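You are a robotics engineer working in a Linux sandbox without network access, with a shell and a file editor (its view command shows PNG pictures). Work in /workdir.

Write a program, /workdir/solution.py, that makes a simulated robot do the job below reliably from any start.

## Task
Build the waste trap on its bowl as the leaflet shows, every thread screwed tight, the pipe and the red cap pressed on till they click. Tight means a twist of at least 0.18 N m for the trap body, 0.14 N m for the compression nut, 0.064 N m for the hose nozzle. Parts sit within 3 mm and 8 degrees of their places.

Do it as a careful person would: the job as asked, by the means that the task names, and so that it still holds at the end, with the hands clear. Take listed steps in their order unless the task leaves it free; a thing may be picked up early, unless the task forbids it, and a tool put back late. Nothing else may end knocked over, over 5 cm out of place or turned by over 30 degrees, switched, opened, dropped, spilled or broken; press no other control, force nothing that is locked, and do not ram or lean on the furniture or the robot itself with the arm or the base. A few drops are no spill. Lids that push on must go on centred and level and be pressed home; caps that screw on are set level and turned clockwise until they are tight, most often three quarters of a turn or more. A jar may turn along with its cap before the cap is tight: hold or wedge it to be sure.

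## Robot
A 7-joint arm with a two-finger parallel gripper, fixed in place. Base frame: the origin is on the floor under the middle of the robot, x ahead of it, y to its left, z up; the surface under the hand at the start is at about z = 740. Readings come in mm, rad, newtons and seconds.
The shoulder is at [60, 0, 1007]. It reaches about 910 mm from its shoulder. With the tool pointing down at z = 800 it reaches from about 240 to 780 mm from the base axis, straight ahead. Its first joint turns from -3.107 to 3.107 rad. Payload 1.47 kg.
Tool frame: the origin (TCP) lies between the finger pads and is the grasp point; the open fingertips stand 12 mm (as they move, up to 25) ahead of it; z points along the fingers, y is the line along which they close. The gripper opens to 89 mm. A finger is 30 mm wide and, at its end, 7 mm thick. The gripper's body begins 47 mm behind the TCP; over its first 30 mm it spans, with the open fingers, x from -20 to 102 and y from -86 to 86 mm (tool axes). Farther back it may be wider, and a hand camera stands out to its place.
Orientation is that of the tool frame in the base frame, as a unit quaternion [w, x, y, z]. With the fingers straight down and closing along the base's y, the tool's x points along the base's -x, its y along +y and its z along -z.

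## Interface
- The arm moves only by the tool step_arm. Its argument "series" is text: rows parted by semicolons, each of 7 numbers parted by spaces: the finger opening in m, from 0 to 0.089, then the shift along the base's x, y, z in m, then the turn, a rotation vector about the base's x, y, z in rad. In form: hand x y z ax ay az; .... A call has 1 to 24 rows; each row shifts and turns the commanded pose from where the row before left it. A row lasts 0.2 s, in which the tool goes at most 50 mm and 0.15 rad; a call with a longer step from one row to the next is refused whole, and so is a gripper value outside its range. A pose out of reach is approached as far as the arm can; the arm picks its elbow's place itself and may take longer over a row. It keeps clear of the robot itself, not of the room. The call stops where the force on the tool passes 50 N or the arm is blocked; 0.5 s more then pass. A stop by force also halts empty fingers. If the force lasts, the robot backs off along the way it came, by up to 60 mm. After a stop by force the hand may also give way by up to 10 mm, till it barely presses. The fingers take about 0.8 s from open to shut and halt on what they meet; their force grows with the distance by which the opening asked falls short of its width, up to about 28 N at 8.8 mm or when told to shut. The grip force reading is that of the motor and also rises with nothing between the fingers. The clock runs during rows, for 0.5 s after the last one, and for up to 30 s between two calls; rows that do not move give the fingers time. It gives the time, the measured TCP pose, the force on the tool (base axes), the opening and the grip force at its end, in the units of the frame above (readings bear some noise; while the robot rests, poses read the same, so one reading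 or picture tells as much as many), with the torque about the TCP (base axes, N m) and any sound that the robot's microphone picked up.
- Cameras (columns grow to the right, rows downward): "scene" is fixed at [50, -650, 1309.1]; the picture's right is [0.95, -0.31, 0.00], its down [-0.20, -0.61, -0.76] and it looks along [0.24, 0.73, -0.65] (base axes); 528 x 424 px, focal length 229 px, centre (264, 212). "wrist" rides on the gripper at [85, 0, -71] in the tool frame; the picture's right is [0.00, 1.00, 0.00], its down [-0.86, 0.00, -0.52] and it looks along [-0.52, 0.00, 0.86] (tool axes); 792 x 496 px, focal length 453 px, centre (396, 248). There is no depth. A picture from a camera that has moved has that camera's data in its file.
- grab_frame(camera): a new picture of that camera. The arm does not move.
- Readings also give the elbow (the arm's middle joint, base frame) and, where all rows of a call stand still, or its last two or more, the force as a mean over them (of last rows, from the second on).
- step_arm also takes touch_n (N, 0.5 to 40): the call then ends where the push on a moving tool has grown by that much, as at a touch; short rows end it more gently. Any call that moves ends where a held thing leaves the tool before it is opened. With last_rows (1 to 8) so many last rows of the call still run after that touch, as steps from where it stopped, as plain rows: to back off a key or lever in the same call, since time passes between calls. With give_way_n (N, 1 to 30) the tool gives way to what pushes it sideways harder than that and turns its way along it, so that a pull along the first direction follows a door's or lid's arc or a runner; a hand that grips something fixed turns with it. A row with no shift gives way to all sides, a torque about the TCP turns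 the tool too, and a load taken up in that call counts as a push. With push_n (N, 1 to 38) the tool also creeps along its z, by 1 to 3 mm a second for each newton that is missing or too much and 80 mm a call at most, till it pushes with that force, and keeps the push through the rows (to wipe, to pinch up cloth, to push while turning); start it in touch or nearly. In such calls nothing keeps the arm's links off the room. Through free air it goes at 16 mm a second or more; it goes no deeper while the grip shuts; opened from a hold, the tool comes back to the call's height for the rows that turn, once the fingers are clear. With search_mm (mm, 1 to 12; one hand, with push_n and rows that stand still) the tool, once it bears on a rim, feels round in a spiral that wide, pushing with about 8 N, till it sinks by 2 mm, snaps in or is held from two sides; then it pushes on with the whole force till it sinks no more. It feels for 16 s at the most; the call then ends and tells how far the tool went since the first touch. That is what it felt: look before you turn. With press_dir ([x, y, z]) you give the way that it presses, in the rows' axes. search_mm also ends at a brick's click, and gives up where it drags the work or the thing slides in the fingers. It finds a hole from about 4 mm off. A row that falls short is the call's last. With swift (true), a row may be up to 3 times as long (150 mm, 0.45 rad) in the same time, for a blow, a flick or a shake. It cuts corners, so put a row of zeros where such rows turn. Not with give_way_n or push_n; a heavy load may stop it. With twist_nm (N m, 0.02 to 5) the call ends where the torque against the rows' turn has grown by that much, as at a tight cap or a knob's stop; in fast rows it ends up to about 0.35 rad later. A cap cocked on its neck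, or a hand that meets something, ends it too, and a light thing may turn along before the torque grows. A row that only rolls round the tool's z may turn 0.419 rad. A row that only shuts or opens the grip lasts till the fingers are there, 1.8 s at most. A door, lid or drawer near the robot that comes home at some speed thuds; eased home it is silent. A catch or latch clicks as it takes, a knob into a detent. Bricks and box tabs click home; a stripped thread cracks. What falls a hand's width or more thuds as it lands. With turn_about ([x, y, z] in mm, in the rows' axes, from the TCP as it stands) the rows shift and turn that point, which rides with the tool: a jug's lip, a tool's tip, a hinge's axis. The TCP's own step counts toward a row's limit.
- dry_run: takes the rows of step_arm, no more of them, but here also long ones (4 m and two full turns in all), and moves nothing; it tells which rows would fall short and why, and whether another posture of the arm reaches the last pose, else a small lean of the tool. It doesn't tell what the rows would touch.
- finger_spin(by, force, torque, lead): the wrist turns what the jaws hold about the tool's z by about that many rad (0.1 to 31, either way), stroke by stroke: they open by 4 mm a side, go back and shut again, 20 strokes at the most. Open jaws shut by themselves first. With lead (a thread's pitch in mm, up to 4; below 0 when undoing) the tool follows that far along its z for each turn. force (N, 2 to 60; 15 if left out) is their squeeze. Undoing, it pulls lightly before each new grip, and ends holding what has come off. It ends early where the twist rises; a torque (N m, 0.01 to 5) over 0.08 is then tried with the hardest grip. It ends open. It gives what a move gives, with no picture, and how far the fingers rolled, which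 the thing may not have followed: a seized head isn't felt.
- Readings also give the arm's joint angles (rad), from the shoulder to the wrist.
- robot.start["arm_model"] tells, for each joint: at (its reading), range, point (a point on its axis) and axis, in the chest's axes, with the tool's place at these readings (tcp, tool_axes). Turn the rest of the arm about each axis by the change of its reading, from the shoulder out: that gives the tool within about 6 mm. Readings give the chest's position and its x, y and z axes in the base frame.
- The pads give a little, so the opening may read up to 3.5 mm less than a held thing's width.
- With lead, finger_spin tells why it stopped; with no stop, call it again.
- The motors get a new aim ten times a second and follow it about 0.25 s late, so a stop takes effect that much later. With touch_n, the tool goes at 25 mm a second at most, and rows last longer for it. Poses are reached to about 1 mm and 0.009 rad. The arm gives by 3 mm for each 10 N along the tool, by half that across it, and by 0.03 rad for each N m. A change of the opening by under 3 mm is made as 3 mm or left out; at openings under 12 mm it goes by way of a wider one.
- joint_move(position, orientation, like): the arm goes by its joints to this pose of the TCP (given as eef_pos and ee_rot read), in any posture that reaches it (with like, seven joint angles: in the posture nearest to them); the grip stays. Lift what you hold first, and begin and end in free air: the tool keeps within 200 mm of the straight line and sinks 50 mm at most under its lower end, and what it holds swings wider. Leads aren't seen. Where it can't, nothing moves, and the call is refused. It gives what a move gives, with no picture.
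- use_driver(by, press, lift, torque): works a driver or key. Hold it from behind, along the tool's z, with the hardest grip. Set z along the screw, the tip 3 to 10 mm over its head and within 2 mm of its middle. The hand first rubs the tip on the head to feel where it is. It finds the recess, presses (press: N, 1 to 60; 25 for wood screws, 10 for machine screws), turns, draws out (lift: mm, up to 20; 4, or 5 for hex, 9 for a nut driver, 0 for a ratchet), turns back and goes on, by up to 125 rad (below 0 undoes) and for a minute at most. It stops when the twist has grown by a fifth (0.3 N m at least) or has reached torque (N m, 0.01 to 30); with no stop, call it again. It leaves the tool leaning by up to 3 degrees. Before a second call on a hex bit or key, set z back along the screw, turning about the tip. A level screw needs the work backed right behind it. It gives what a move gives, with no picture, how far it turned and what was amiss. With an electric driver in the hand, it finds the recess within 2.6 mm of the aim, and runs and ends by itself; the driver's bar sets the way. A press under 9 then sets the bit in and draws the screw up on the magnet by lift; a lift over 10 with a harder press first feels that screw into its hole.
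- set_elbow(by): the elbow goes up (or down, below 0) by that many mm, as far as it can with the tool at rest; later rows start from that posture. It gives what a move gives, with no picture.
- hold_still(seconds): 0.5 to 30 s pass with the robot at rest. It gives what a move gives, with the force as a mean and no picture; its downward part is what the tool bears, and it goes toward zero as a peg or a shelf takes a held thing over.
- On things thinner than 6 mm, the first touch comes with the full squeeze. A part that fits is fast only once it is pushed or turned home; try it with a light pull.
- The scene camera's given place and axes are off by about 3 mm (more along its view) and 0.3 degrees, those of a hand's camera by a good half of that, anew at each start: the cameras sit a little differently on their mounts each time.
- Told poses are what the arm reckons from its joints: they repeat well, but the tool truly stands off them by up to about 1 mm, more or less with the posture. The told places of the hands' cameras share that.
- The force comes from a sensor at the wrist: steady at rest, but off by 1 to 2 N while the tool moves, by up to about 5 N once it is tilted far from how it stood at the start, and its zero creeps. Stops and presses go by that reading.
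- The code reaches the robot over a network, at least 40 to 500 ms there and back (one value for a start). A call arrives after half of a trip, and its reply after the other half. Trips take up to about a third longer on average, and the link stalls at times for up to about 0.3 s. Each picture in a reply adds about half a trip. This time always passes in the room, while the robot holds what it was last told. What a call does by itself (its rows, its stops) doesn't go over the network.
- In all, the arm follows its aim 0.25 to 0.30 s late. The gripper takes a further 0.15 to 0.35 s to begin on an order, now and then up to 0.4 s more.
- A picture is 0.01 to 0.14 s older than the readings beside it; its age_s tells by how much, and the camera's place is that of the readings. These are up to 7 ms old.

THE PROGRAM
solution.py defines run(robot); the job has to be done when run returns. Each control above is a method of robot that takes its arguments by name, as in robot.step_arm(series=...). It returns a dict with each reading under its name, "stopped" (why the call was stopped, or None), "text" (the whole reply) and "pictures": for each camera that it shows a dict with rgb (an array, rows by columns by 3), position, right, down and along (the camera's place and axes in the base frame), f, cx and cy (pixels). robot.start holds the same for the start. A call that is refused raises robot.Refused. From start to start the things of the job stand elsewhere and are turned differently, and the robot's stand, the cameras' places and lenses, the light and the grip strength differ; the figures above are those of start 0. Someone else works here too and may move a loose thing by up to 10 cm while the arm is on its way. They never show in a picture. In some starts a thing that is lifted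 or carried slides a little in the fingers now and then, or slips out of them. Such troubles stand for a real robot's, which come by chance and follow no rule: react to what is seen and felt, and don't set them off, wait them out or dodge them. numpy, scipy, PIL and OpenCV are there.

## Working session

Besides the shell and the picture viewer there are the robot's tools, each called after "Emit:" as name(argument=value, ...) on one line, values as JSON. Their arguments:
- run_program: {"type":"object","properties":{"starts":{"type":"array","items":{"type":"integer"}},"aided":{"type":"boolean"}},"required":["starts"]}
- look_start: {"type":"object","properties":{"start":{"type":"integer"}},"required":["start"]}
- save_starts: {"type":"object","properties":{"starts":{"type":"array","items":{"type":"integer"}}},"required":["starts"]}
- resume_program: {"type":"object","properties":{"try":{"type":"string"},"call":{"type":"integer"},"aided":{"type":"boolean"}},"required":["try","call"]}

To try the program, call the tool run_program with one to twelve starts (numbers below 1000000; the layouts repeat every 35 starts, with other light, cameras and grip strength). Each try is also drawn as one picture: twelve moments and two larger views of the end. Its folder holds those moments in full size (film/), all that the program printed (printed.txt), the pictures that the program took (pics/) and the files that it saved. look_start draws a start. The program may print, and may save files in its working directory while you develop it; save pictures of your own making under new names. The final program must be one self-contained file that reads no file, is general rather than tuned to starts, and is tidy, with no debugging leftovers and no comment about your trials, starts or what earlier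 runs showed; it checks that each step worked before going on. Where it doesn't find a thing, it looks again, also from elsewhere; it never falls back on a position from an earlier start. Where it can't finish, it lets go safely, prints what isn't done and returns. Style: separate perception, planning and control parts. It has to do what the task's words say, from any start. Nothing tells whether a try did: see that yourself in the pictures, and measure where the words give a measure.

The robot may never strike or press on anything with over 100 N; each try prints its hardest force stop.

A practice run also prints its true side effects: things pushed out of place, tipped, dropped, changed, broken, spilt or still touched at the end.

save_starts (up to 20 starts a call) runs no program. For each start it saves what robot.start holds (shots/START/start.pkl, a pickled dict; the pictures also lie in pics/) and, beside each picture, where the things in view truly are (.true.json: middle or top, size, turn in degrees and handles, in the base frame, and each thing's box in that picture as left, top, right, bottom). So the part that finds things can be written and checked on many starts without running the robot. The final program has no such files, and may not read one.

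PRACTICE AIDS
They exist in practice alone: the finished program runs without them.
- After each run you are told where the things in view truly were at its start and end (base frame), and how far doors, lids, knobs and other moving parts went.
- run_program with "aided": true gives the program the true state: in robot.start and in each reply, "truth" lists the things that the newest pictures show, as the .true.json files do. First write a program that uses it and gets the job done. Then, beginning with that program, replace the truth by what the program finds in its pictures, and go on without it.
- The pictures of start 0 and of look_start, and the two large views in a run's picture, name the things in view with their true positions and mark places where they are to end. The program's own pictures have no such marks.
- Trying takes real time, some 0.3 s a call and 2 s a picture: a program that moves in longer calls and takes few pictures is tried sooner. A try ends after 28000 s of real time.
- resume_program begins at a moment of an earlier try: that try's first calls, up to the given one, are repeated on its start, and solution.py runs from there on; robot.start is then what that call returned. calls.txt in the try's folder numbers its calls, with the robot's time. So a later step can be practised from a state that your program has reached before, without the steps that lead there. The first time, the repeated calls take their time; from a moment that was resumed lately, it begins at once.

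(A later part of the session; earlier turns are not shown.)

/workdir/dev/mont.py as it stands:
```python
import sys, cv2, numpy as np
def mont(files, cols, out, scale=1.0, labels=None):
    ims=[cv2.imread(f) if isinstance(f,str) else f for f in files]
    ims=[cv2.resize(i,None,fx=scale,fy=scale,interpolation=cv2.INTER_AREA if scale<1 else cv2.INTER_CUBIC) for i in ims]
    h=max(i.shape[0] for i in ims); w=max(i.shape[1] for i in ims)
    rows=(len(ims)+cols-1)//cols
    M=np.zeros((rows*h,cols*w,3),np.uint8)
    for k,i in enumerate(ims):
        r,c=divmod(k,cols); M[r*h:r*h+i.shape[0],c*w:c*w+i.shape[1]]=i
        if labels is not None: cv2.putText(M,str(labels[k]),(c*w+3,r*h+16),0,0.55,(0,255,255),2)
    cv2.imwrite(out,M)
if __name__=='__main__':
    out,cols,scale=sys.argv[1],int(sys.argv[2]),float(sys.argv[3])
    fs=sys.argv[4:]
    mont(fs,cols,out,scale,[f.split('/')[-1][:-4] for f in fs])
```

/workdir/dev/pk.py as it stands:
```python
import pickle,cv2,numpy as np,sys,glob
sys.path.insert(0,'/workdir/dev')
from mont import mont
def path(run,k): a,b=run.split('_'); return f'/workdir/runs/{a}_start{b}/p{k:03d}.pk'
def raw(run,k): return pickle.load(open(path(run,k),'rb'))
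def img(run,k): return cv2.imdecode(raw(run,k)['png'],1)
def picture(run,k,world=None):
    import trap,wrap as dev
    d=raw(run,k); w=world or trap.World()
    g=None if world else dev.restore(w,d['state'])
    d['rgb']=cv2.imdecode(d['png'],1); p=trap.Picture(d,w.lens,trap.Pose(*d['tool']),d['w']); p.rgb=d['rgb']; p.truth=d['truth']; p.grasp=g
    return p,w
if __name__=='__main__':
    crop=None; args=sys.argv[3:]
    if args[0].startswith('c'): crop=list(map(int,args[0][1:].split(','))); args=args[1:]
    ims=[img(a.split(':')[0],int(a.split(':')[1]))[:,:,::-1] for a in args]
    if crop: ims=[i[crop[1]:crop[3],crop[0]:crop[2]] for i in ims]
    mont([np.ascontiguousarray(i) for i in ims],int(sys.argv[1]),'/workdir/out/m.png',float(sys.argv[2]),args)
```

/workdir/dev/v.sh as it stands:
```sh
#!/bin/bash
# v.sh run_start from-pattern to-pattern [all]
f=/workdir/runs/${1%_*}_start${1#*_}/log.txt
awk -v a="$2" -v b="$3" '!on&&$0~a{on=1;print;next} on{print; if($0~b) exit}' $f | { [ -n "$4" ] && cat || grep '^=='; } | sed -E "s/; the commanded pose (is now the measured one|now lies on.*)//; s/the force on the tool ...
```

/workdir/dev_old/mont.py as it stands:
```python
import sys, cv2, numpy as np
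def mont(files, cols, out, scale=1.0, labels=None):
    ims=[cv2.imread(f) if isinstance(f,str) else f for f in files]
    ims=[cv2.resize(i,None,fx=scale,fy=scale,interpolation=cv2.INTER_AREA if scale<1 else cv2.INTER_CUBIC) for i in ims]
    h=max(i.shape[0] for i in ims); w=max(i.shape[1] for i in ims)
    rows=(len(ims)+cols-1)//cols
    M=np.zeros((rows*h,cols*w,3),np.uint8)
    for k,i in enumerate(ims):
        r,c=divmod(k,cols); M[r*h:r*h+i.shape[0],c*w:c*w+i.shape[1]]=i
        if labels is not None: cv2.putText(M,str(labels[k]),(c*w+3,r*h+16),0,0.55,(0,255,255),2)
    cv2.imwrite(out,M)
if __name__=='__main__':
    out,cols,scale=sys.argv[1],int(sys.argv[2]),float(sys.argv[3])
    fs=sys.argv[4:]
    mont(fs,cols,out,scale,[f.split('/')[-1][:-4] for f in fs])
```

```bash
cd /workdir; W=200 dev/v.sh 054_81 "======== trap body" "======== compression w" | grep -v "recheck\|close_on\|carry"; W=200 dev/v.sh 054_76 "hover.. #" "======== trap body"
```

```text
= ======== trap body call 82 cpu 54
= find_loose(trap body) #82 t=170
= search(trap body [pic20 pic21]) -> S(<[3.3 669.5 771.4] t94.5 y-2.7> o0.97 s0.63 m1.31) mid[17.5 703.8 767.1] true@0:[17.0, 704.0, 767.0] t95 y32.0 z[729.0, 804.0] cpu4
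= find_loose -> <[3.3 669.5 771.4] t94.5 y-2.7> 
= transfer() -> T(G(w50/64 <[-67.3 0. -20.8] t70.0 y92.3>) rest <[335. 606. 781.7] t90.0 y130.0>) 
= pick(G(w50/64 <[-67.3 0. -20.8] t70.0 y92.3>)) #90 t=185
= read_hold() -> <[-66.9 0.5 -20.2] t70.2 y91.5> true@0:[17.0, 704.0, 792.0] t95 y34.0 z[754.0, 829.0]
= put_down(<[335. 606. 781.7] t90.0 y130.0>) #102 t=211
= read_hold() -> <[-67.1 0.4 -20.1] t70.2 y91.4> true@0:[300.0, 594.0, 809.0] t90 y133.0 z[773.0, 845.0]
= touch_down() -> -9.53 
= find_loose(trap body) #111 t=243
= search(trap body [pic25 pic26]) -> S(<[333.5 604.7 783.8] t95.1 y129.3> o0.98 s0.59 m1.34) mid[298.5 592.4 779.2] true@0:[299.0, 592.0, 779.0] t95 y165.0 z[741.0, 816.0] cpu4
= find_loose -> <[333.5 604.7 783.8] t95.1 y129.3> 
= transfer() -> T(G(w50/64 <[58. 0. 58.3] t130.0 y-94.4>) rest <[542.2 409.4 740. ] t0.0 y-123.2>) 
= pick(G(w50/64 <[58. 0. 58.3] t130.0 y-94.4>)) #119 t=255
= read_hold() -> <[58.1 -0.1 58.4] t129.5 y-94.6> true@0:[299.0, 592.0, 803.0] t95 y165.0 z[766.0, 841.0]
= put_down(<[542.2 409.4 740. ] t0.0 y-123.2>) #131 t=283
= read_hold() -> <[57.8 -0.3 58.7] t129.3 y-94.6> true@0:[535.0, 398.0, 805.0] t0 y147.0 z[770.0, 840.0]
= touch_down() -> -9.54 
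= find_loose(trap body) #140 t=316
= search(flat washer [pic30 pic31]) -> S(<[633.1 116.3 758.4] t24.8 y3.3> o0.51 s0.38 m0.52) mid[633.6 115.6 760.2] true@0:[634.0, 113.0, 768.0] t0 y-37.0 z[766.0, 770.0]
= search(trap body [pic30 pic31]) -> S(<[542.5 410.1 740.6] t0.0 y-122.2> o0.94 s0.58 m1.57) mid[535.5 399.1 775.6] true@0:[536.0, 399.0, 775.0] t0 y148.0 z[740.0, 810.0] cpu5
= find_loose -> <[542.5 410.1 740.6] t0.0 y-122.2> 
= transfer() -> T(G(w50/64 <[0. 0. 78.9] t180.0 y162.6>) rest None) 
= pick(G(w50/64 <[0. 0. 78.9] t180.0 y162.6>)) #149 t=329
= read_hold() -> <[0.4 -0. 79. ] t179.9 y162.7> true@0:[535.0, 399.0, 800.0] t0 y148.0 z[765.0, 835.0]
= set_on() #161 t=356
= hover() #161 t=356
= read_hold() -> <[0.2 -0.2 79. ] t179.9 y162.7> true@0:[372.0, 375.0, 857.0] t0 y101.0 z[822.0, 893.0]
= track_stand() -> True <[385.4 378. 739.2] t0.0 y94.0>true@0:[385.0, 378.0, 770.0] t0 y94.0 z[740.0, 801.0]
= hover -> <[385.4 378. 789.2] t0.0 y-169.0> 
= touch_down() -> -0.558 
= screw_home(trap body) #166 t=375
= press() -> 3.23 
= screw(18.4) #169 t=379
= spin(0.6 0.207) -> True 
= spin(0.25 0.32) -> False 
= spin(0.25 0.32) -> True 
= screw -> True 
= inspect(trap body) #199 t=487
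= track_stand() -> True <[385.4 378. 739. ] t0.0 y93.8>true@0:[385.0, 378.0, 770.0] t0 y94.0 z[740.0, 801.0]
= read_on_trap() -> S(<[385.6 378.1 789.9] t0.2 y-167.7> o0.98 s0.49 m1.28) mid[372.7 375.4 824.9] true@0:[373.0, 375.0, 825.0] t0 y102.0 z[790.0, 860.0] cpu5
= inspect -> <[385.6 378.1 789.9] t0.2 y-167.7> 
= regrasp(trap body) #207 t=497
= track_stand() -> True <[385.4 378.1 739.1] t0.0 y93.9>true@0:[385.0, 378.0, 770.0] t0 y94.0 z[740.0, 801.0]
= unscrew() #214 t=515
= recover() #236 t=583
= put_down(<[537.8 385.8 740.1] t0.1 y102.5>) #236 t=583
= read_hold() -> <[0.5 0.1 78. ] t180.0 y-62.7> true@0:[535.0, 399.0, 805.0] t0 y13.0 z[769.0, 840.0]
= touch_down() -> -9.35 
= find_loose(trap body) #245 t=608
= search(trap body [pic39 pic40]) -> S(<[537.9 386.2 740.6] t0.0 y102.9> o0.95 s0.54 m1.53) mid[535. 398.9 775.6] true@0:[535.0, 399.0, 775.0] t0 y13.0 z[740.0, 810.0] cpu4
= find_loose -> <[537.9 386.2 740.6] t0.0 y102.9> 
= transfer() -> T(G(w50/64 <[0. -0. 78.9] t180.0 y-64.0>) rest None) 
= pick(G(w50/64 <[0. -0. 78.9] t180.0 y-64.0>)) #253 t=618
= read_hold() -> <[-0. -0.1 78.4] t179.8 y-63.9> true@0:[535.0, 399.0, 800.0] t0 y13.0 z[765.0, 835.0]
= set_on() #265 t=642
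= hover() #265 t=642
= read_hold() -> <[-0.3 -0.2 78.6] t179.8 y-64.1> true@0:[372.0, 376.0, 856.0] t0 y98.0 z[821.0, 891.0]
= track_stand() -> True <[385.6 378.2 739.5] t0.0 y94.0>true@0:[385.0, 378.0, 770.0] t0 y94.0 z[740.0, 801.0]
= hover -> <[385.6 378.2 789.5] t0.0 y-172.0> 
= touch_down() -> -1.27 
= screw_home(trap body) #270 t=660
= press() -> 4.51 
= screw(18.4) #273 t=664
= spin(0.6 0.207) -> True 
= spin(0.25 0.32) -> True 
= spin(0.25 0.32) -> True 
= screw -> True 
= inspect(trap body) #298 t=773
= track_stand() -> True <[384.4 378. 739.6] t0.0 y90.3>true@0:[384.0, 378.0, 770.0] t0 y90.0 z[740.0, 801.0]
= read_on_trap() -> S(<[384.6 377.9 790.4] t0.2 y-177.3> o0.98 s0.55 m1.37) mid[371.5 377.4 825.4] true@0:[371.0, 377.0, 825.0] t0 y93.0 z[790.0, 860.0] cpu3
= inspect -> <[384.6 377.9 790.4] t0.2 y-177.3> 
= ======== washer call 306 cpu 104
= hover() #56 t=119
= carry() -> True 
= read_hold() -> <[-0.1 -21.6 34.9] t156.0 y90.0> true@0:[500.0, 416.0, 824.0] t2 y-56.0 z[821.0, 828.0]
= track_stand() -> True <[500.6 417. 739.6] t0.0 y-8.6>true@0:[501.0, 417.0, 770.0] t0 y-9.0 z[740.0, 801.0]
= hover -> <[500.6 417. 785.6] t0.0 y-38.6> 
= touch_down SETBACK it has left the fingers
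= set_on SETBACK it has left the fingers
= recover() #62 t=147
= inspect(sealing ring) #64 t=150
= track_stand() -> True <[501.1 417. 739.7] t0.0 y-8.6>true@0:[501.0, 417.0, 770.0] t0 y-9.0 z[740.0, 801.0]
= read_on_trap() -> None true@0:[476.0, 400.0, 779.0] t70 y-15.0 z[743.0, 815.0]
= find_loose(sealing ring) #73 t=163
= search(flat washer [pic19 pic20]) -> None true@0:[674.0, 110.0, 768.0] t0 y-43.0 z[766.0, 770.0]
= search(sealing ring [pic19 pic20]) -> S(<[477.3 401.7 778.8] t69.8 y-29.5> o0.53 s0.47 m0.78) mid[475.8 400.6 779.6] true@0:[476.0, 400.0, 779.0] t70 y-15.0 z[743.0, 815.0]
= find_loose -> <[477.3 401.7 778.8] t69.8 y-29.5> 
= transfer() -> T(G(w10/15 <[0. -23.1 29.4] t169.0 y59.5>) rest None) 
= pick(G(w10/15 <[0. -23.1 29.4] t169.0 y59.5>)) #83 t=178
= recheck(sealing ring pic21) -> <[477.5 401.6 779.5] t69.1 y-27.9> mid[476.1 400.4 780.3] true@0:[476.0, 400.0, 779.0] t70 y-15.0 z[743.0, 815.0]
= close_on SETBACK the fingers missed it
= pick SETBACK the fingers missed it
= recover() #96 t=205
= find_loose(sealing ring) #98 t=208
= search(sealing ring [pic22 pic23]) -> None true@0:[474.0, 403.0, 780.0] t70 y-24.0 z[742.0, 817.0]
= search(sealing ring [pic24 pic25]) -> S(<[475. 404.5 780.3] t71.1 y-33.2> o0.57 s0.50 m0.93) mid[473.5 403.4 781. ] true@0:[474.0, 403.0, 780.0] t70 y-24.0 z[742.0, 817.0]
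= search(sealing ring [pic26 pic27]) -> S(<[475.2 404.3 779.3] t70.2 y-32.1> o0.62 s0.47 m0.91) mid[473.7 403.2 780.1] true@0:[474.0, 403.0, 780.0] t70 y-24.0 z[742.0, 817.0]
= find_loose -> <[475.2 404.3 779.3] t70.2 y-32.1> 
= transfer() -> T(G(w10/15 <[0. -23.1 29.4] t169.0 y120.5>) rest None) 
= pick(G(w10/15 <[0. -23.1 29.4] t169.0 y120.5>)) #121 t=248
= recheck(sealing ring pic28) -> <[475.5 404.2 779. ] t69.4 y-32.0> mid[474. 403.1 779.8] true@0:[474.0, 403.0, 780.0] t70 y-24.0 z[742.0, 817.0]
= close_on() -> None 
= read_hold() -> <[1.1 -23. 29.5] t167.0 y120.7> true@0:[425.0, 402.0, 808.0] t71 y-27.0 z[771.0, 846.0]
= set_on() #133 t=276
= hover() #133 t=276
= carry SETBACK it has shifted in the fingers
= hover SETBACK it has shifted in the fingers
= set_on SETBACK it has shifted in the fingers
= recover() #136 t=287
= put_down(<[335.5 441.1 740. ] t0.0 y-80.3>) #136 t=287
= carry() -> True 
= read_hold() -> <[-8.7 -22.6 38. ] t163.1 y121.1> true@0:[325.0, 434.0, 763.0] t20 y-50.0 z[749.0, 777.0]
= touch_down() -> -2.75 
= find_loose(sealing ring) #147 t=312
= search(sealing ring [pic31 pic32]) -> S(<[334.1 438.3 740.1] t0.0 y-78.4> o0.69 s0.55 m1.34) mid[334.2 438.1 742.1] true@0:[334.0, 438.0, 742.0] t0 y-51.0 z[740.0, 744.0]
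= find_loose -> <[334.1 438.3 740.1] t0.0 y-78.4> 
= transfer() -> T(G(w10/15 <[0. -23.6 25.6] t180.0 y135.0>) rest None) 
= pick(G(w10/15 <[0. -23.6 25.6] t180.0 y135.0>)) #158 t=328
= recheck(sealing ring pic33) -> <[334.4 438.4 740.3] t0.0 y-78.4> mid[334.4 438.3 742.3] true@0:[334.0, 438.0, 742.0] t0 y-51.0 z[740.0, 744.0]
= close_on() -> None 
= read_hold() -> <[-0.1 -24.4 25.4] t177.4 y135.0> true@0:[334.0, 438.0, 767.0] t0 y-51.0 z[765.0, 769.0]
= set_on() #170 t=351
= hover() #170 t=351
= carry() -> True 
= read_hold() -> <[-0.3 -24.4 25.2] t178.3 y135.0> true@0:[501.0, 416.0, 825.0] t3 y-71.0 z[821.0, 828.0]
= track_stand() -> True <[501.3 417. 739.5] t0.0 y-8.6>true@0:[501.0, 417.0, 770.0] t0 y-9.0 z[740.0, 801.0]
= hover -> <[501.3 417. 785.5] t0.0 y-98.6> 
= touch_down() -> -0.336 
= press_home(sealing ring) #181 t=378
= track_stand() -> True <[501.1 417. 740. ] t0.0 y-8.6>true@0:[501.0, 417.0, 770.0] t0 y-9.0 z[740.0, 801.0]
= touch_down() -> -0.399 
= thumb(sealing ring 12 [0.6 -0.8 0. ]) -> [0 -0.399] 
= inspect(sealing ring) #189 t=392
= track_stand() -> True <[501.1 417.2 739.8] t0.0 y-8.5>true@0:[501.0, 417.0, 770.0] t0 y-9.0 z[740.0, 801.0]
= read_on_trap() -> S(<[501.7 416.7 786.8] t2.4 y-8.5> o0.47 s0.46 m0.69) mid[501.8 416.8 788.8] true@0:[502.0, 416.0, 788.0] t0 y-71.0 z[786.0, 790.0]
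= inspect -> <[501.7 416.7 786.8] t2.4 y-8.5> 
= ======== trap body call 196 cpu 74
```

```bash
cd /workdir; W=170 dev/v.sh 054_76 "hover.. #56" "recover" 1; W=170 dev/v.sh 054_76 "pick.*#83" "recover" 1;  W=170 dev/v.sh 054_76 "set_on.. #133" "put_down" 1; W=170 dev/v.sh 054_73 "hover.. #" "hover -> " | cut -c1-170; python3 dev/pk.py 3 0.66 054_76:16 054_76:19 054_76:20 054_76:21 054_76:22 054_76:23
```

```text
= hover() #56 t=119
#57 step_18 tn8 p=[526.4 394.8 846.7] tl=23.2 j7=-0.55 F=[-0.2 -0.1 0. ] w=7.2/4 ff=21.5 
= carry() -> True 
#58 step_1 p=[526.5 394.7 846.7] tl=23.2 j7=-0.55 F=[-0.1 -0.2 0. ] w=7.2/4 ff=21.6 
= read_hold() -> <[-0.1 -21.6 34.9] t156.0 y90.0> true@0:[500.0, 416.0, 824.0] t2 y-56.0 z[821.0, 828.0]
= track_stand() -> True <[500.6 417. 739.6] t0.0 y-8.6>true@0:[501.0, 417.0, 770.0] t0 y-9.0 z[740.0, 801.0]
= hover -> <[500.6 417. 785.6] t0.0 y-38.6> 
#60 step_6 tn3.5 p=[526.5 394.6 844.6] tl=22.9 j7=-0.56 F=[-0.6 0. -0.1] w=4.0/4 ff=0.0 ['row 1: the held thing left the tool; the commanded pose is ']
#61 step_24 tn1.5 p=[525.9 396.1 823.3] tl=20.4 j7=-0.55 F=[-0.1 -0.1 0.1] w=4.0/4 ff=0.1 ['row 23: touch']
#62 step_4 p=[526.2 396. 823.6] tl=20.2 j7=-0.55 F=[-0.1 -0.1 0. ] w=4.0/4 ff=0.0 
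= touch_down SETBACK it has left the fingers
= set_on SETBACK it has left the fingers
= recover() #62 t=147
= pick(G(w10/15 <[0. -23.1 29.4] t169.0 y59.5>)) #83 t=178
#84 step_1 p=[450.6 441.9 910.5] tl=16.2 j7=-0.85 F=[0.5 0.5 0. ] w=15.2/15 ff=0.1 
#85 joint p=[450.6 441.7 950.2] tl=16.3 j7=-0.88 F=[0.2 0.6 0.4] w=15.2/15 ff=0.1 
#86 joint p=[472.6 432. 908.2] tl=36.3 j7=-0.59 F=[0.1 0.8 0. ] w=15.2/15 ff=0.0 
#87 joint p=[444.4 336.9 947.6] tl=65.3 j7=-0.32 F=[1.1 1.4 0.1] w=15.2/15 ff=0.1 
#88 joint p=[444.4 337.6 819.1] tl=65.7 j7=-0.40 F=[1. 1.3 0.1] w=15.2/15 ff=0.1 
#89 step_1 p=[444.3 337.8 819.3] tl=65.7 j7=-0.40 F=[0.9 1.2 0.3] w=15.2/15 ff=0.1 
= recheck(sealing ring pic21) -> <[477.5 401.6 779.5] t69.1 y-27.9> mid[476.1 400.4 780.3] true@0:[476.0, 400.0, 779.0] t70 y-15.0 z[743.0, 815.0]
#91 step_9 tn6 p=[471.5 365.2 802.3] tl=64.8 j7=-0.40 F=[1.1 1.4 0.2] w=15.2/15 ff=0.0 
#92 step_15 tn1.5 p=[476.6 368.9 799.7] tl=64.8 j7=-0.40 F=[0.3 1.1 0. ] w=15.2/15 ff=0.5 ['row 11: touch']
#93 step_1 p=[475.4 367.3 800.8] tl=64.9 j7=-0.40 F=[-0.5 0.2 0.8] w=3.6/4 ff=0.0 ['row 1: the held thing left the tool; the commanded pose is ']
#94 step_1 p=[475.4 367.4 800.7] tl=64.7 j7=-0.40 F=[0.7 0.9 0.6] w=14.8/15 ff=0.1 
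#95 step_3 p=[468.1 359.5 805.5] tl=64.9 j7=-0.40 F=[0.8 1.7 0.2] w=14.8/15 ff=0.0 
#96 step_2 p=[444.2 335. 821.4] tl=64.9 j7=-0.40 F=[0.9 1.1 0.2] w=14.8/15 ff=0.1 
= close_on SETBACK the fingers missed it
= pick SETBACK the fingers missed it
= recover() #96 t=205
= set_on() #133 t=276
= hover() #133 t=276
#134 step_24 tn8 p=[514.6 392.3 849.1] tl=13.2 j7=-0.37 F=[0.3 -0.1 -0.1] w=4.4/4 ff=17.3 
#135 step_2 tn8 p=[516.9 393. 845.8] tl=13.0 j7=-0.31 F=[0.1 0.1 0. ] w=4.4/4 ff=17.1 
#136 step_4 p=[517. 392.8 846. ] tl=13.0 j7=-0.31 F=[0. -0. 0.1] w=4.4/4 ff=17.1 
= carry SETBACK it has shifted in the fingers
= hover SETBACK it has shifted in the fingers
= set_on SETBACK it has shifted in the fingers
= recover() #136 t=287
= put_down(<[335.5 441.1 740. ] t0.0 y-80.3>) #136 t=287
= hover() #56 t=108
= carry SETBACK it has left the fingers
= hover SETBACK it has left the fingers
= set_on SETBACK it has left the fingers
= recover() #58 t=116
= find_loose(sealing ring) #60 t=119
= search(sealing ring [pic16 pic17]) -> S(<[256.2 545.8 738.8] t2.3 y-2.4> o0.74 s0.60 m1.27) mid[256.3 545.9 740.8] true@0:[256.0, 546.0, 742.0] t0 y-57.0 z[740.0, 744.0
= find_loose -> <[256.2 545.8 738.8] t2.3 y-2.4> 
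= transfer() -> T(G(w10/15 <[0. -23.6 25.6] t180.0 y30.0>) rest None) 
= pick(G(w10/15 <[0. -23.6 25.6] t180.0 y30.0>)) #71 t=131
= recheck(sealing ring pic18) -> <[256.6 546. 739.9] t0.9 y-2.5> mid[256.8 546. 741.9] true@0:[256.0, 546.0, 742.0] t0 y-57.0 z[740.0, 744.0]
= close_on() -> None 
= read_hold() -> <[0.4 -25. 24.9] t178.6 y30.0> true@0:[255.0, 547.0, 767.0] t0 y-57.0 z[765.0, 769.0]
= set_on() #83 t=153
= hover() #83 t=153
= carry() -> True 
= read_hold() -> <[0.3 -25.1 25. ] t178.4 y30.0> true@0:[376.0, 474.0, 825.0] t2 y-36.0 z[822.0, 828.0]
= track_stand() -> True <[376.8 473.9 739.3] t0.0 y138.3>true@0:[376.0, 473.0, 770.0] t0 y138.0 z[740.0, 801.0]
= hover -> <[376.8 473.9 785.3] t0.0 y18.3> 
```

View /workdir/out/m.png

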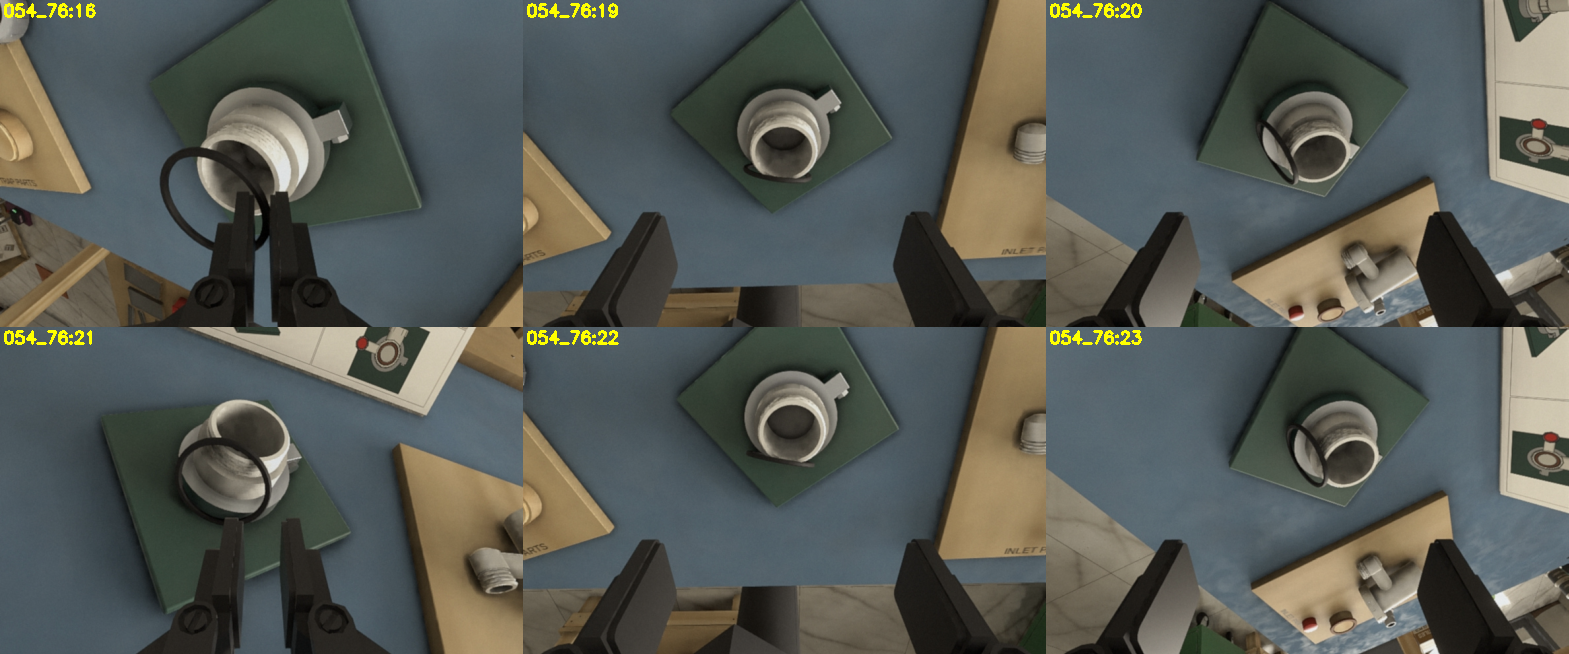

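```bash
cd /workdir && ls runs | tail -12 && cat solution.py && wc -l dev/src/* && cat dev/wrap.py
```

```text
053_start26
053_start30
053_start4
053_start7
054_start70
054_start72
054_start73
054_start75
054_start76
054_start78
054_start79
054_start81
import sys; sys.path.insert(0,'/workdir/dev')
import wrap
def run(robot): wrap.go(robot,most=10,surveys=6)
   135 dev/src/00_head.py
   223 dev/src/10_shapes.py
    79 dev/src/15_kit.py
   212 dev/src/20_vision.py
   105 dev/src/24_layout.py
   314 dev/src/26_parts.py
   188 dev/src/28_world.py
    91 dev/src/30_chain.py
   562 dev/src/40_plan.py
   357 dev/src/50_control.py
   402 dev/src/60_job.py
  2668 total
"""dev wrapper: logging, picture saving, checkpoints"""
import sys, os, pickle, time, functools, traceback, importlib.util
os.environ.setdefault('OMP_NUM_THREADS','1'); os.environ.setdefault('OPENBLAS_NUM_THREADS','1')
import numpy as np, cv2
cv2.setNumThreads(1)
import trap
from trap import *
np.set_printoptions(precision=1,suppress=True,linewidth=200)
LOG=open('log.txt' if 'start' in os.getcwd() else os.devnull,'a'); S=dict(n=0,pic=0,t=0,depth=0,truth={},fresh={})
TN={'red cap':'blanking cap'}
def say(*a): print(*a,file=LOG,flush=True)
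def fmt(x):
    if isinstance(x,Pose):
        if x.p.ndim>1: return f'poses{len(x)}'
        return f'<{x.p} t{np.degrees(x.tilt):.1f} y{np.degrees(x.yaw):.1f}>'
    if isinstance(x,Part): return x.name
    if isinstance(x,Grasp): return f'G(w{x.width:.0f}/{x.opening:.0f} {fmt(x.hold)})'
    if isinstance(x,Transfer): return f'T({fmt(x.grasp)} rest {fmt(x.rest)})'
    if isinstance(x,Picture): return f'pic{x.k}'
    if isinstance(x,Sighting): return f'S({fmt(x.pose)} o{x.outline:.2f} s{x.sharpness:.2f} m{x.merit:.2f})'
    if isinstance(x,(list,tuple)): return '['+' '.join(fmt(y) for y in x[:4])+(' ..' if len(x)>4 else '')+']'
    if isinstance(x,(float,np.floating)): return f'{x:.3g}'
    if isinstance(x,(np.ndarray,int,str,bool,np.bool_,type(None))): return str(x)
    return ''
def tr(name):
    t=S['truth'].get(TN.get(name,name))
    return f"true@{S['pic']-S['fresh'][t['name']]}:{t['centre']} t{t['tilt']} y{t['yaw']} z{t['foot_top_z']}" if t else ''
def traced(owner,name,before=False):
    f=getattr(owner,name)
    @functools.wraps(f)
    def g(*a,**k):
        args=' '.join(fmt(x) for x in a).strip(); pad='  '*S['depth']; c=time.process_time()
        if before: say(f"== {pad}{name}({args}) #{S['n']} t={S['t']:.0f}")
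        S['depth']+=1
        try: r=f(*a,**k)
        except Setback as e: say(f'== {pad}{name} SETBACK {e}'); raise
        finally: S['depth']-=1
        part=next((x for x in a if isinstance(x,Part)),None); extra=tr(part.name) if part and name in TRUE else ''
        P=r.pose if isinstance(r,Sighting) else r
        if extra and isinstance(P,Pose) and name in('search','recheck','read_on_trap'): extra=f'mid{P.apply(part.shape.middle)} '+extra
        if name=='track_stand' or name=='read_stand': extra=fmt(a[0].stand)+tr('trap bowl stand')
        c=time.process_time()-c
        if name in ('carry','close_on','touch_down','press','tighten','read_hold','track_stand','read_on_trap','transfer'): args=''
        if not before or r is not None: say(f"== {pad}{name}{'' if before else '('+args+')'} -> {fmt(r)} {extra}"+(f' cpu{c:.0f}' if c>3 and not before else ''))
        return r
    setattr(owner,name,g)
TRUE=('search','recheck','read_on_trap','read_hold')
SKIP=('t','eef_pos','ee_rot','force','mean force','wrist_torque','grip_width','finger_force','joint angles','elbow','chest position','chest axes',"joints allow a turn about the tool's z of")
def install():
    call=Arm.call
    def logged(self,control,**k):
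        r=call(self,control,**k); S['n']+=1; S['t']=r.get('t',S['t'])
        for t in r.get('truth') or []: S['truth'][t['name']]=t; S['fresh'][t['name']]=S['pic']+(control=='grab_frame')
        if control!='grab_frame':
            extra=[l[:70] for l in r['text'].split('\n') if l.split(':')[0] not in SKIP]
            rows=k.get('series',''); opt={a:b for a,b in k.items() if a not in('series','position','orientation','like')}
            say(f"#{S['n']} {control[:5]}{rows.count(';')+1 if rows else ''} {opt or ''} p={self.pose.p} tl={np.degrees(angle_between(self.pose.axis,-UP)):.1f} j7={self.q[6]:.2f} F={self.force} T={r['wrist_torque']} w={self.width}/{self.opening:.0f} ff={r['finger_force']}",extra or '')
        if 'heard' in r['text']: say('== HEARD',[l for l in r['text'].split('\n') if 'heard' in l],f"#{S['n']}")
        return r
    Arm.call=logged
    init=Picture.__init__
    def pic(self,frame,lens,tool,opening,*a):
        init(self,frame,lens,tool,opening,*a); S['pic']+=1; self.k=S['pic']
        pickle.dump(dict({a:b for a,b in frame.items() if a!='rgb'},png=cv2.imencode('.jpg',frame['rgb'],[1,97,cv2.IMWRITE_JPEG_SAMPLING_FACTOR,cv2.IMWRITE_JPEG_SAMPLING_FACTOR_444])[1],tool=(tool.p,tool.R),w=opening,n=S['n'],
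            truth=dict(S['truth']),fresh=dict(S['fresh']),state=state(S['job'])),open(f'p{self.k:03d}.pk','wb'))
    Picture.__init__=pic
    for o,names,before in BEFORE:
        for n in names.split():
            if hasattr(o,n): traced(o,n,before)
    fit=Job.fit
    def fit2(self,part):
        if part in self.world.built: return True
        if S.get('stop')==part.name: return False
        pickle.dump((S['n'],S['pic'],state(self)),open(f"ck{PARTS.index(part)}.pk",'wb')); say(f"== ======== {part.name} call {S['n']} cpu {time.process_time():.0f}")
        return fit(self,part)
    Job.fit=fit2
    rec=Job.recover
    def rec2(self,*a):
        S['setbacks']=S.get('setbacks',0)+1
        if S['setbacks']>S['most']: raise Abort
        return rec(self,*a)
    Job.recover=rec2
    sv=Scout.survey
    def sv2(self):
        if self.surveys>=S['surveys']: raise Abort
        return sv(self)
    Scout.survey=sv2
class Abort(Exception): pass
BEFORE=[(Job,'shove pick put_down hover set_on regrasp press_home screw_home recover',True),(Scout,'survey find_loose find_stand inspect',True),(Hand,'screw unscrew',True),(Job,'thumb',False),
        (Hand,'carry close_on press touch_down',False),(Arm,'spin',False),(Planner,'transfer shove',False),(World,'read_layout read_stand track_stand recheck read_on_trap',False),(trap,'search read_hold',False)]
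def state(job):
    w=job.world; nm={id(v):k for k,v in vars(trap).items() if isinstance(v,Shape)}; P=lambda p: None if p is None else (p.p,p.R); g=job.hand.grasp
    return dict(mount=P(w.lens.mount),cast=w.lens.cast,offsets=list(w.lens.offsets),outline=w.outline,boards=[(nm[id(a)],P(b)) for a,b in w.boards],leaflet=[P(b) for a,b in w.leaflet],stand=P(w.stand),
        built={p.name:P(v) for p,v in w.built.items()},loose={p.name:P(v) for p,v in w.loose.items()},left={p.name:P(v) for p,v in w.left.items()},perched={p.name:P(v) for p,v in w.perched.items()},grasp=g and (g.part.name,P(g.hold),g.width,g.opening))
def restore(w,d):
    by={p.name:p for p in PARTS}; P=lambda p: None if p is None else Pose(*p)
    w.lens.mount,w.lens.cast,w.lens.offsets,w.outline=P(d['mount']),d['cast'],list(d['offsets']),d['outline']
    w.boards=[(getattr(trap,n),P(p)) for n,p in d['boards']]; w.leaflet=[(LEAFLET,P(p)) for p in d['leaflet']]; w.stand=P(d['stand'])
    w.built={by[n]:P(p) for n,p in d['built'].items()}; w.loose={by[n]:P(p) for n,p in d['loose'].items()}
    w.perched={by[n]:P(p) for n,p in d.get('perched',{}).items()}
    w.left={by[n]:P(p) for n,p in d.get('left',{}).items()}
    return d['grasp'] and Grasp(by[d['grasp'][0]],P(d['grasp'][1]),*d['grasp'][2:])
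def inject(parts,far=(15,60)):
    """practice: lets parts fall beside the trap"""
    hover=Job.hover; rng=np.random.default_rng(sum(map(ord,os.getcwd()))); todo=list(parts)
    def h(self):
        r=hover(self); g=self.hand.grasp
        if g.part in todo:
            todo.remove(g.part); say('== INJECT')
            for _ in range(50):
                v=rng.uniform(*far)*heading(rng.uniform(0,6.3))
                if g.part not in PITFALLS or flat_distance(self.hand.held.p+v,self.world.seat(PITFALLS[g.part]).p)>45: break
            self.arm.shift(v+8*UP); self.arm.set_opening(g.width+14); self.arm.set_opening(max(g.width-6,0)); self.hand.check_hold()
            return hover(self)
        return r
    Job.hover=h
def go(robot,resume=None,stop=None,most=1,surveys=2,main=None):
    install(); S.update(stop=stop,most=most,surveys=surveys)
    if 'arm_model' not in robot.start or 'eef_pos' not in robot.start:
        base=pickle.load(open('/workdir/shots/8/start.pkl','rb'))
        if 'eef_pos' not in robot.start: robot.start=dict(robot.hold_still(seconds=0.5))
        robot.start={**robot.start,'arm_model':base['arm_model']}
    job=S['job']=Job(robot)
    if resume:
        r=pickle.load(open(resume,'rb'))
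        S['n'],S['pic'],d=(r['n'],int(resume[-6:-3]),r['state']) if isinstance(r,dict) else r; job.hand.grasp=restore(job.world,d)
    try: main(job) if main else job.run()
    except Abort: say('== ABORT'); print('ABORT')
    except Exception: say('== CRASH',traceback.format_exc()); print('CRASH')
    say(f"== END t={S['t']:.0f} cpu={time.process_time():.0f}")
```

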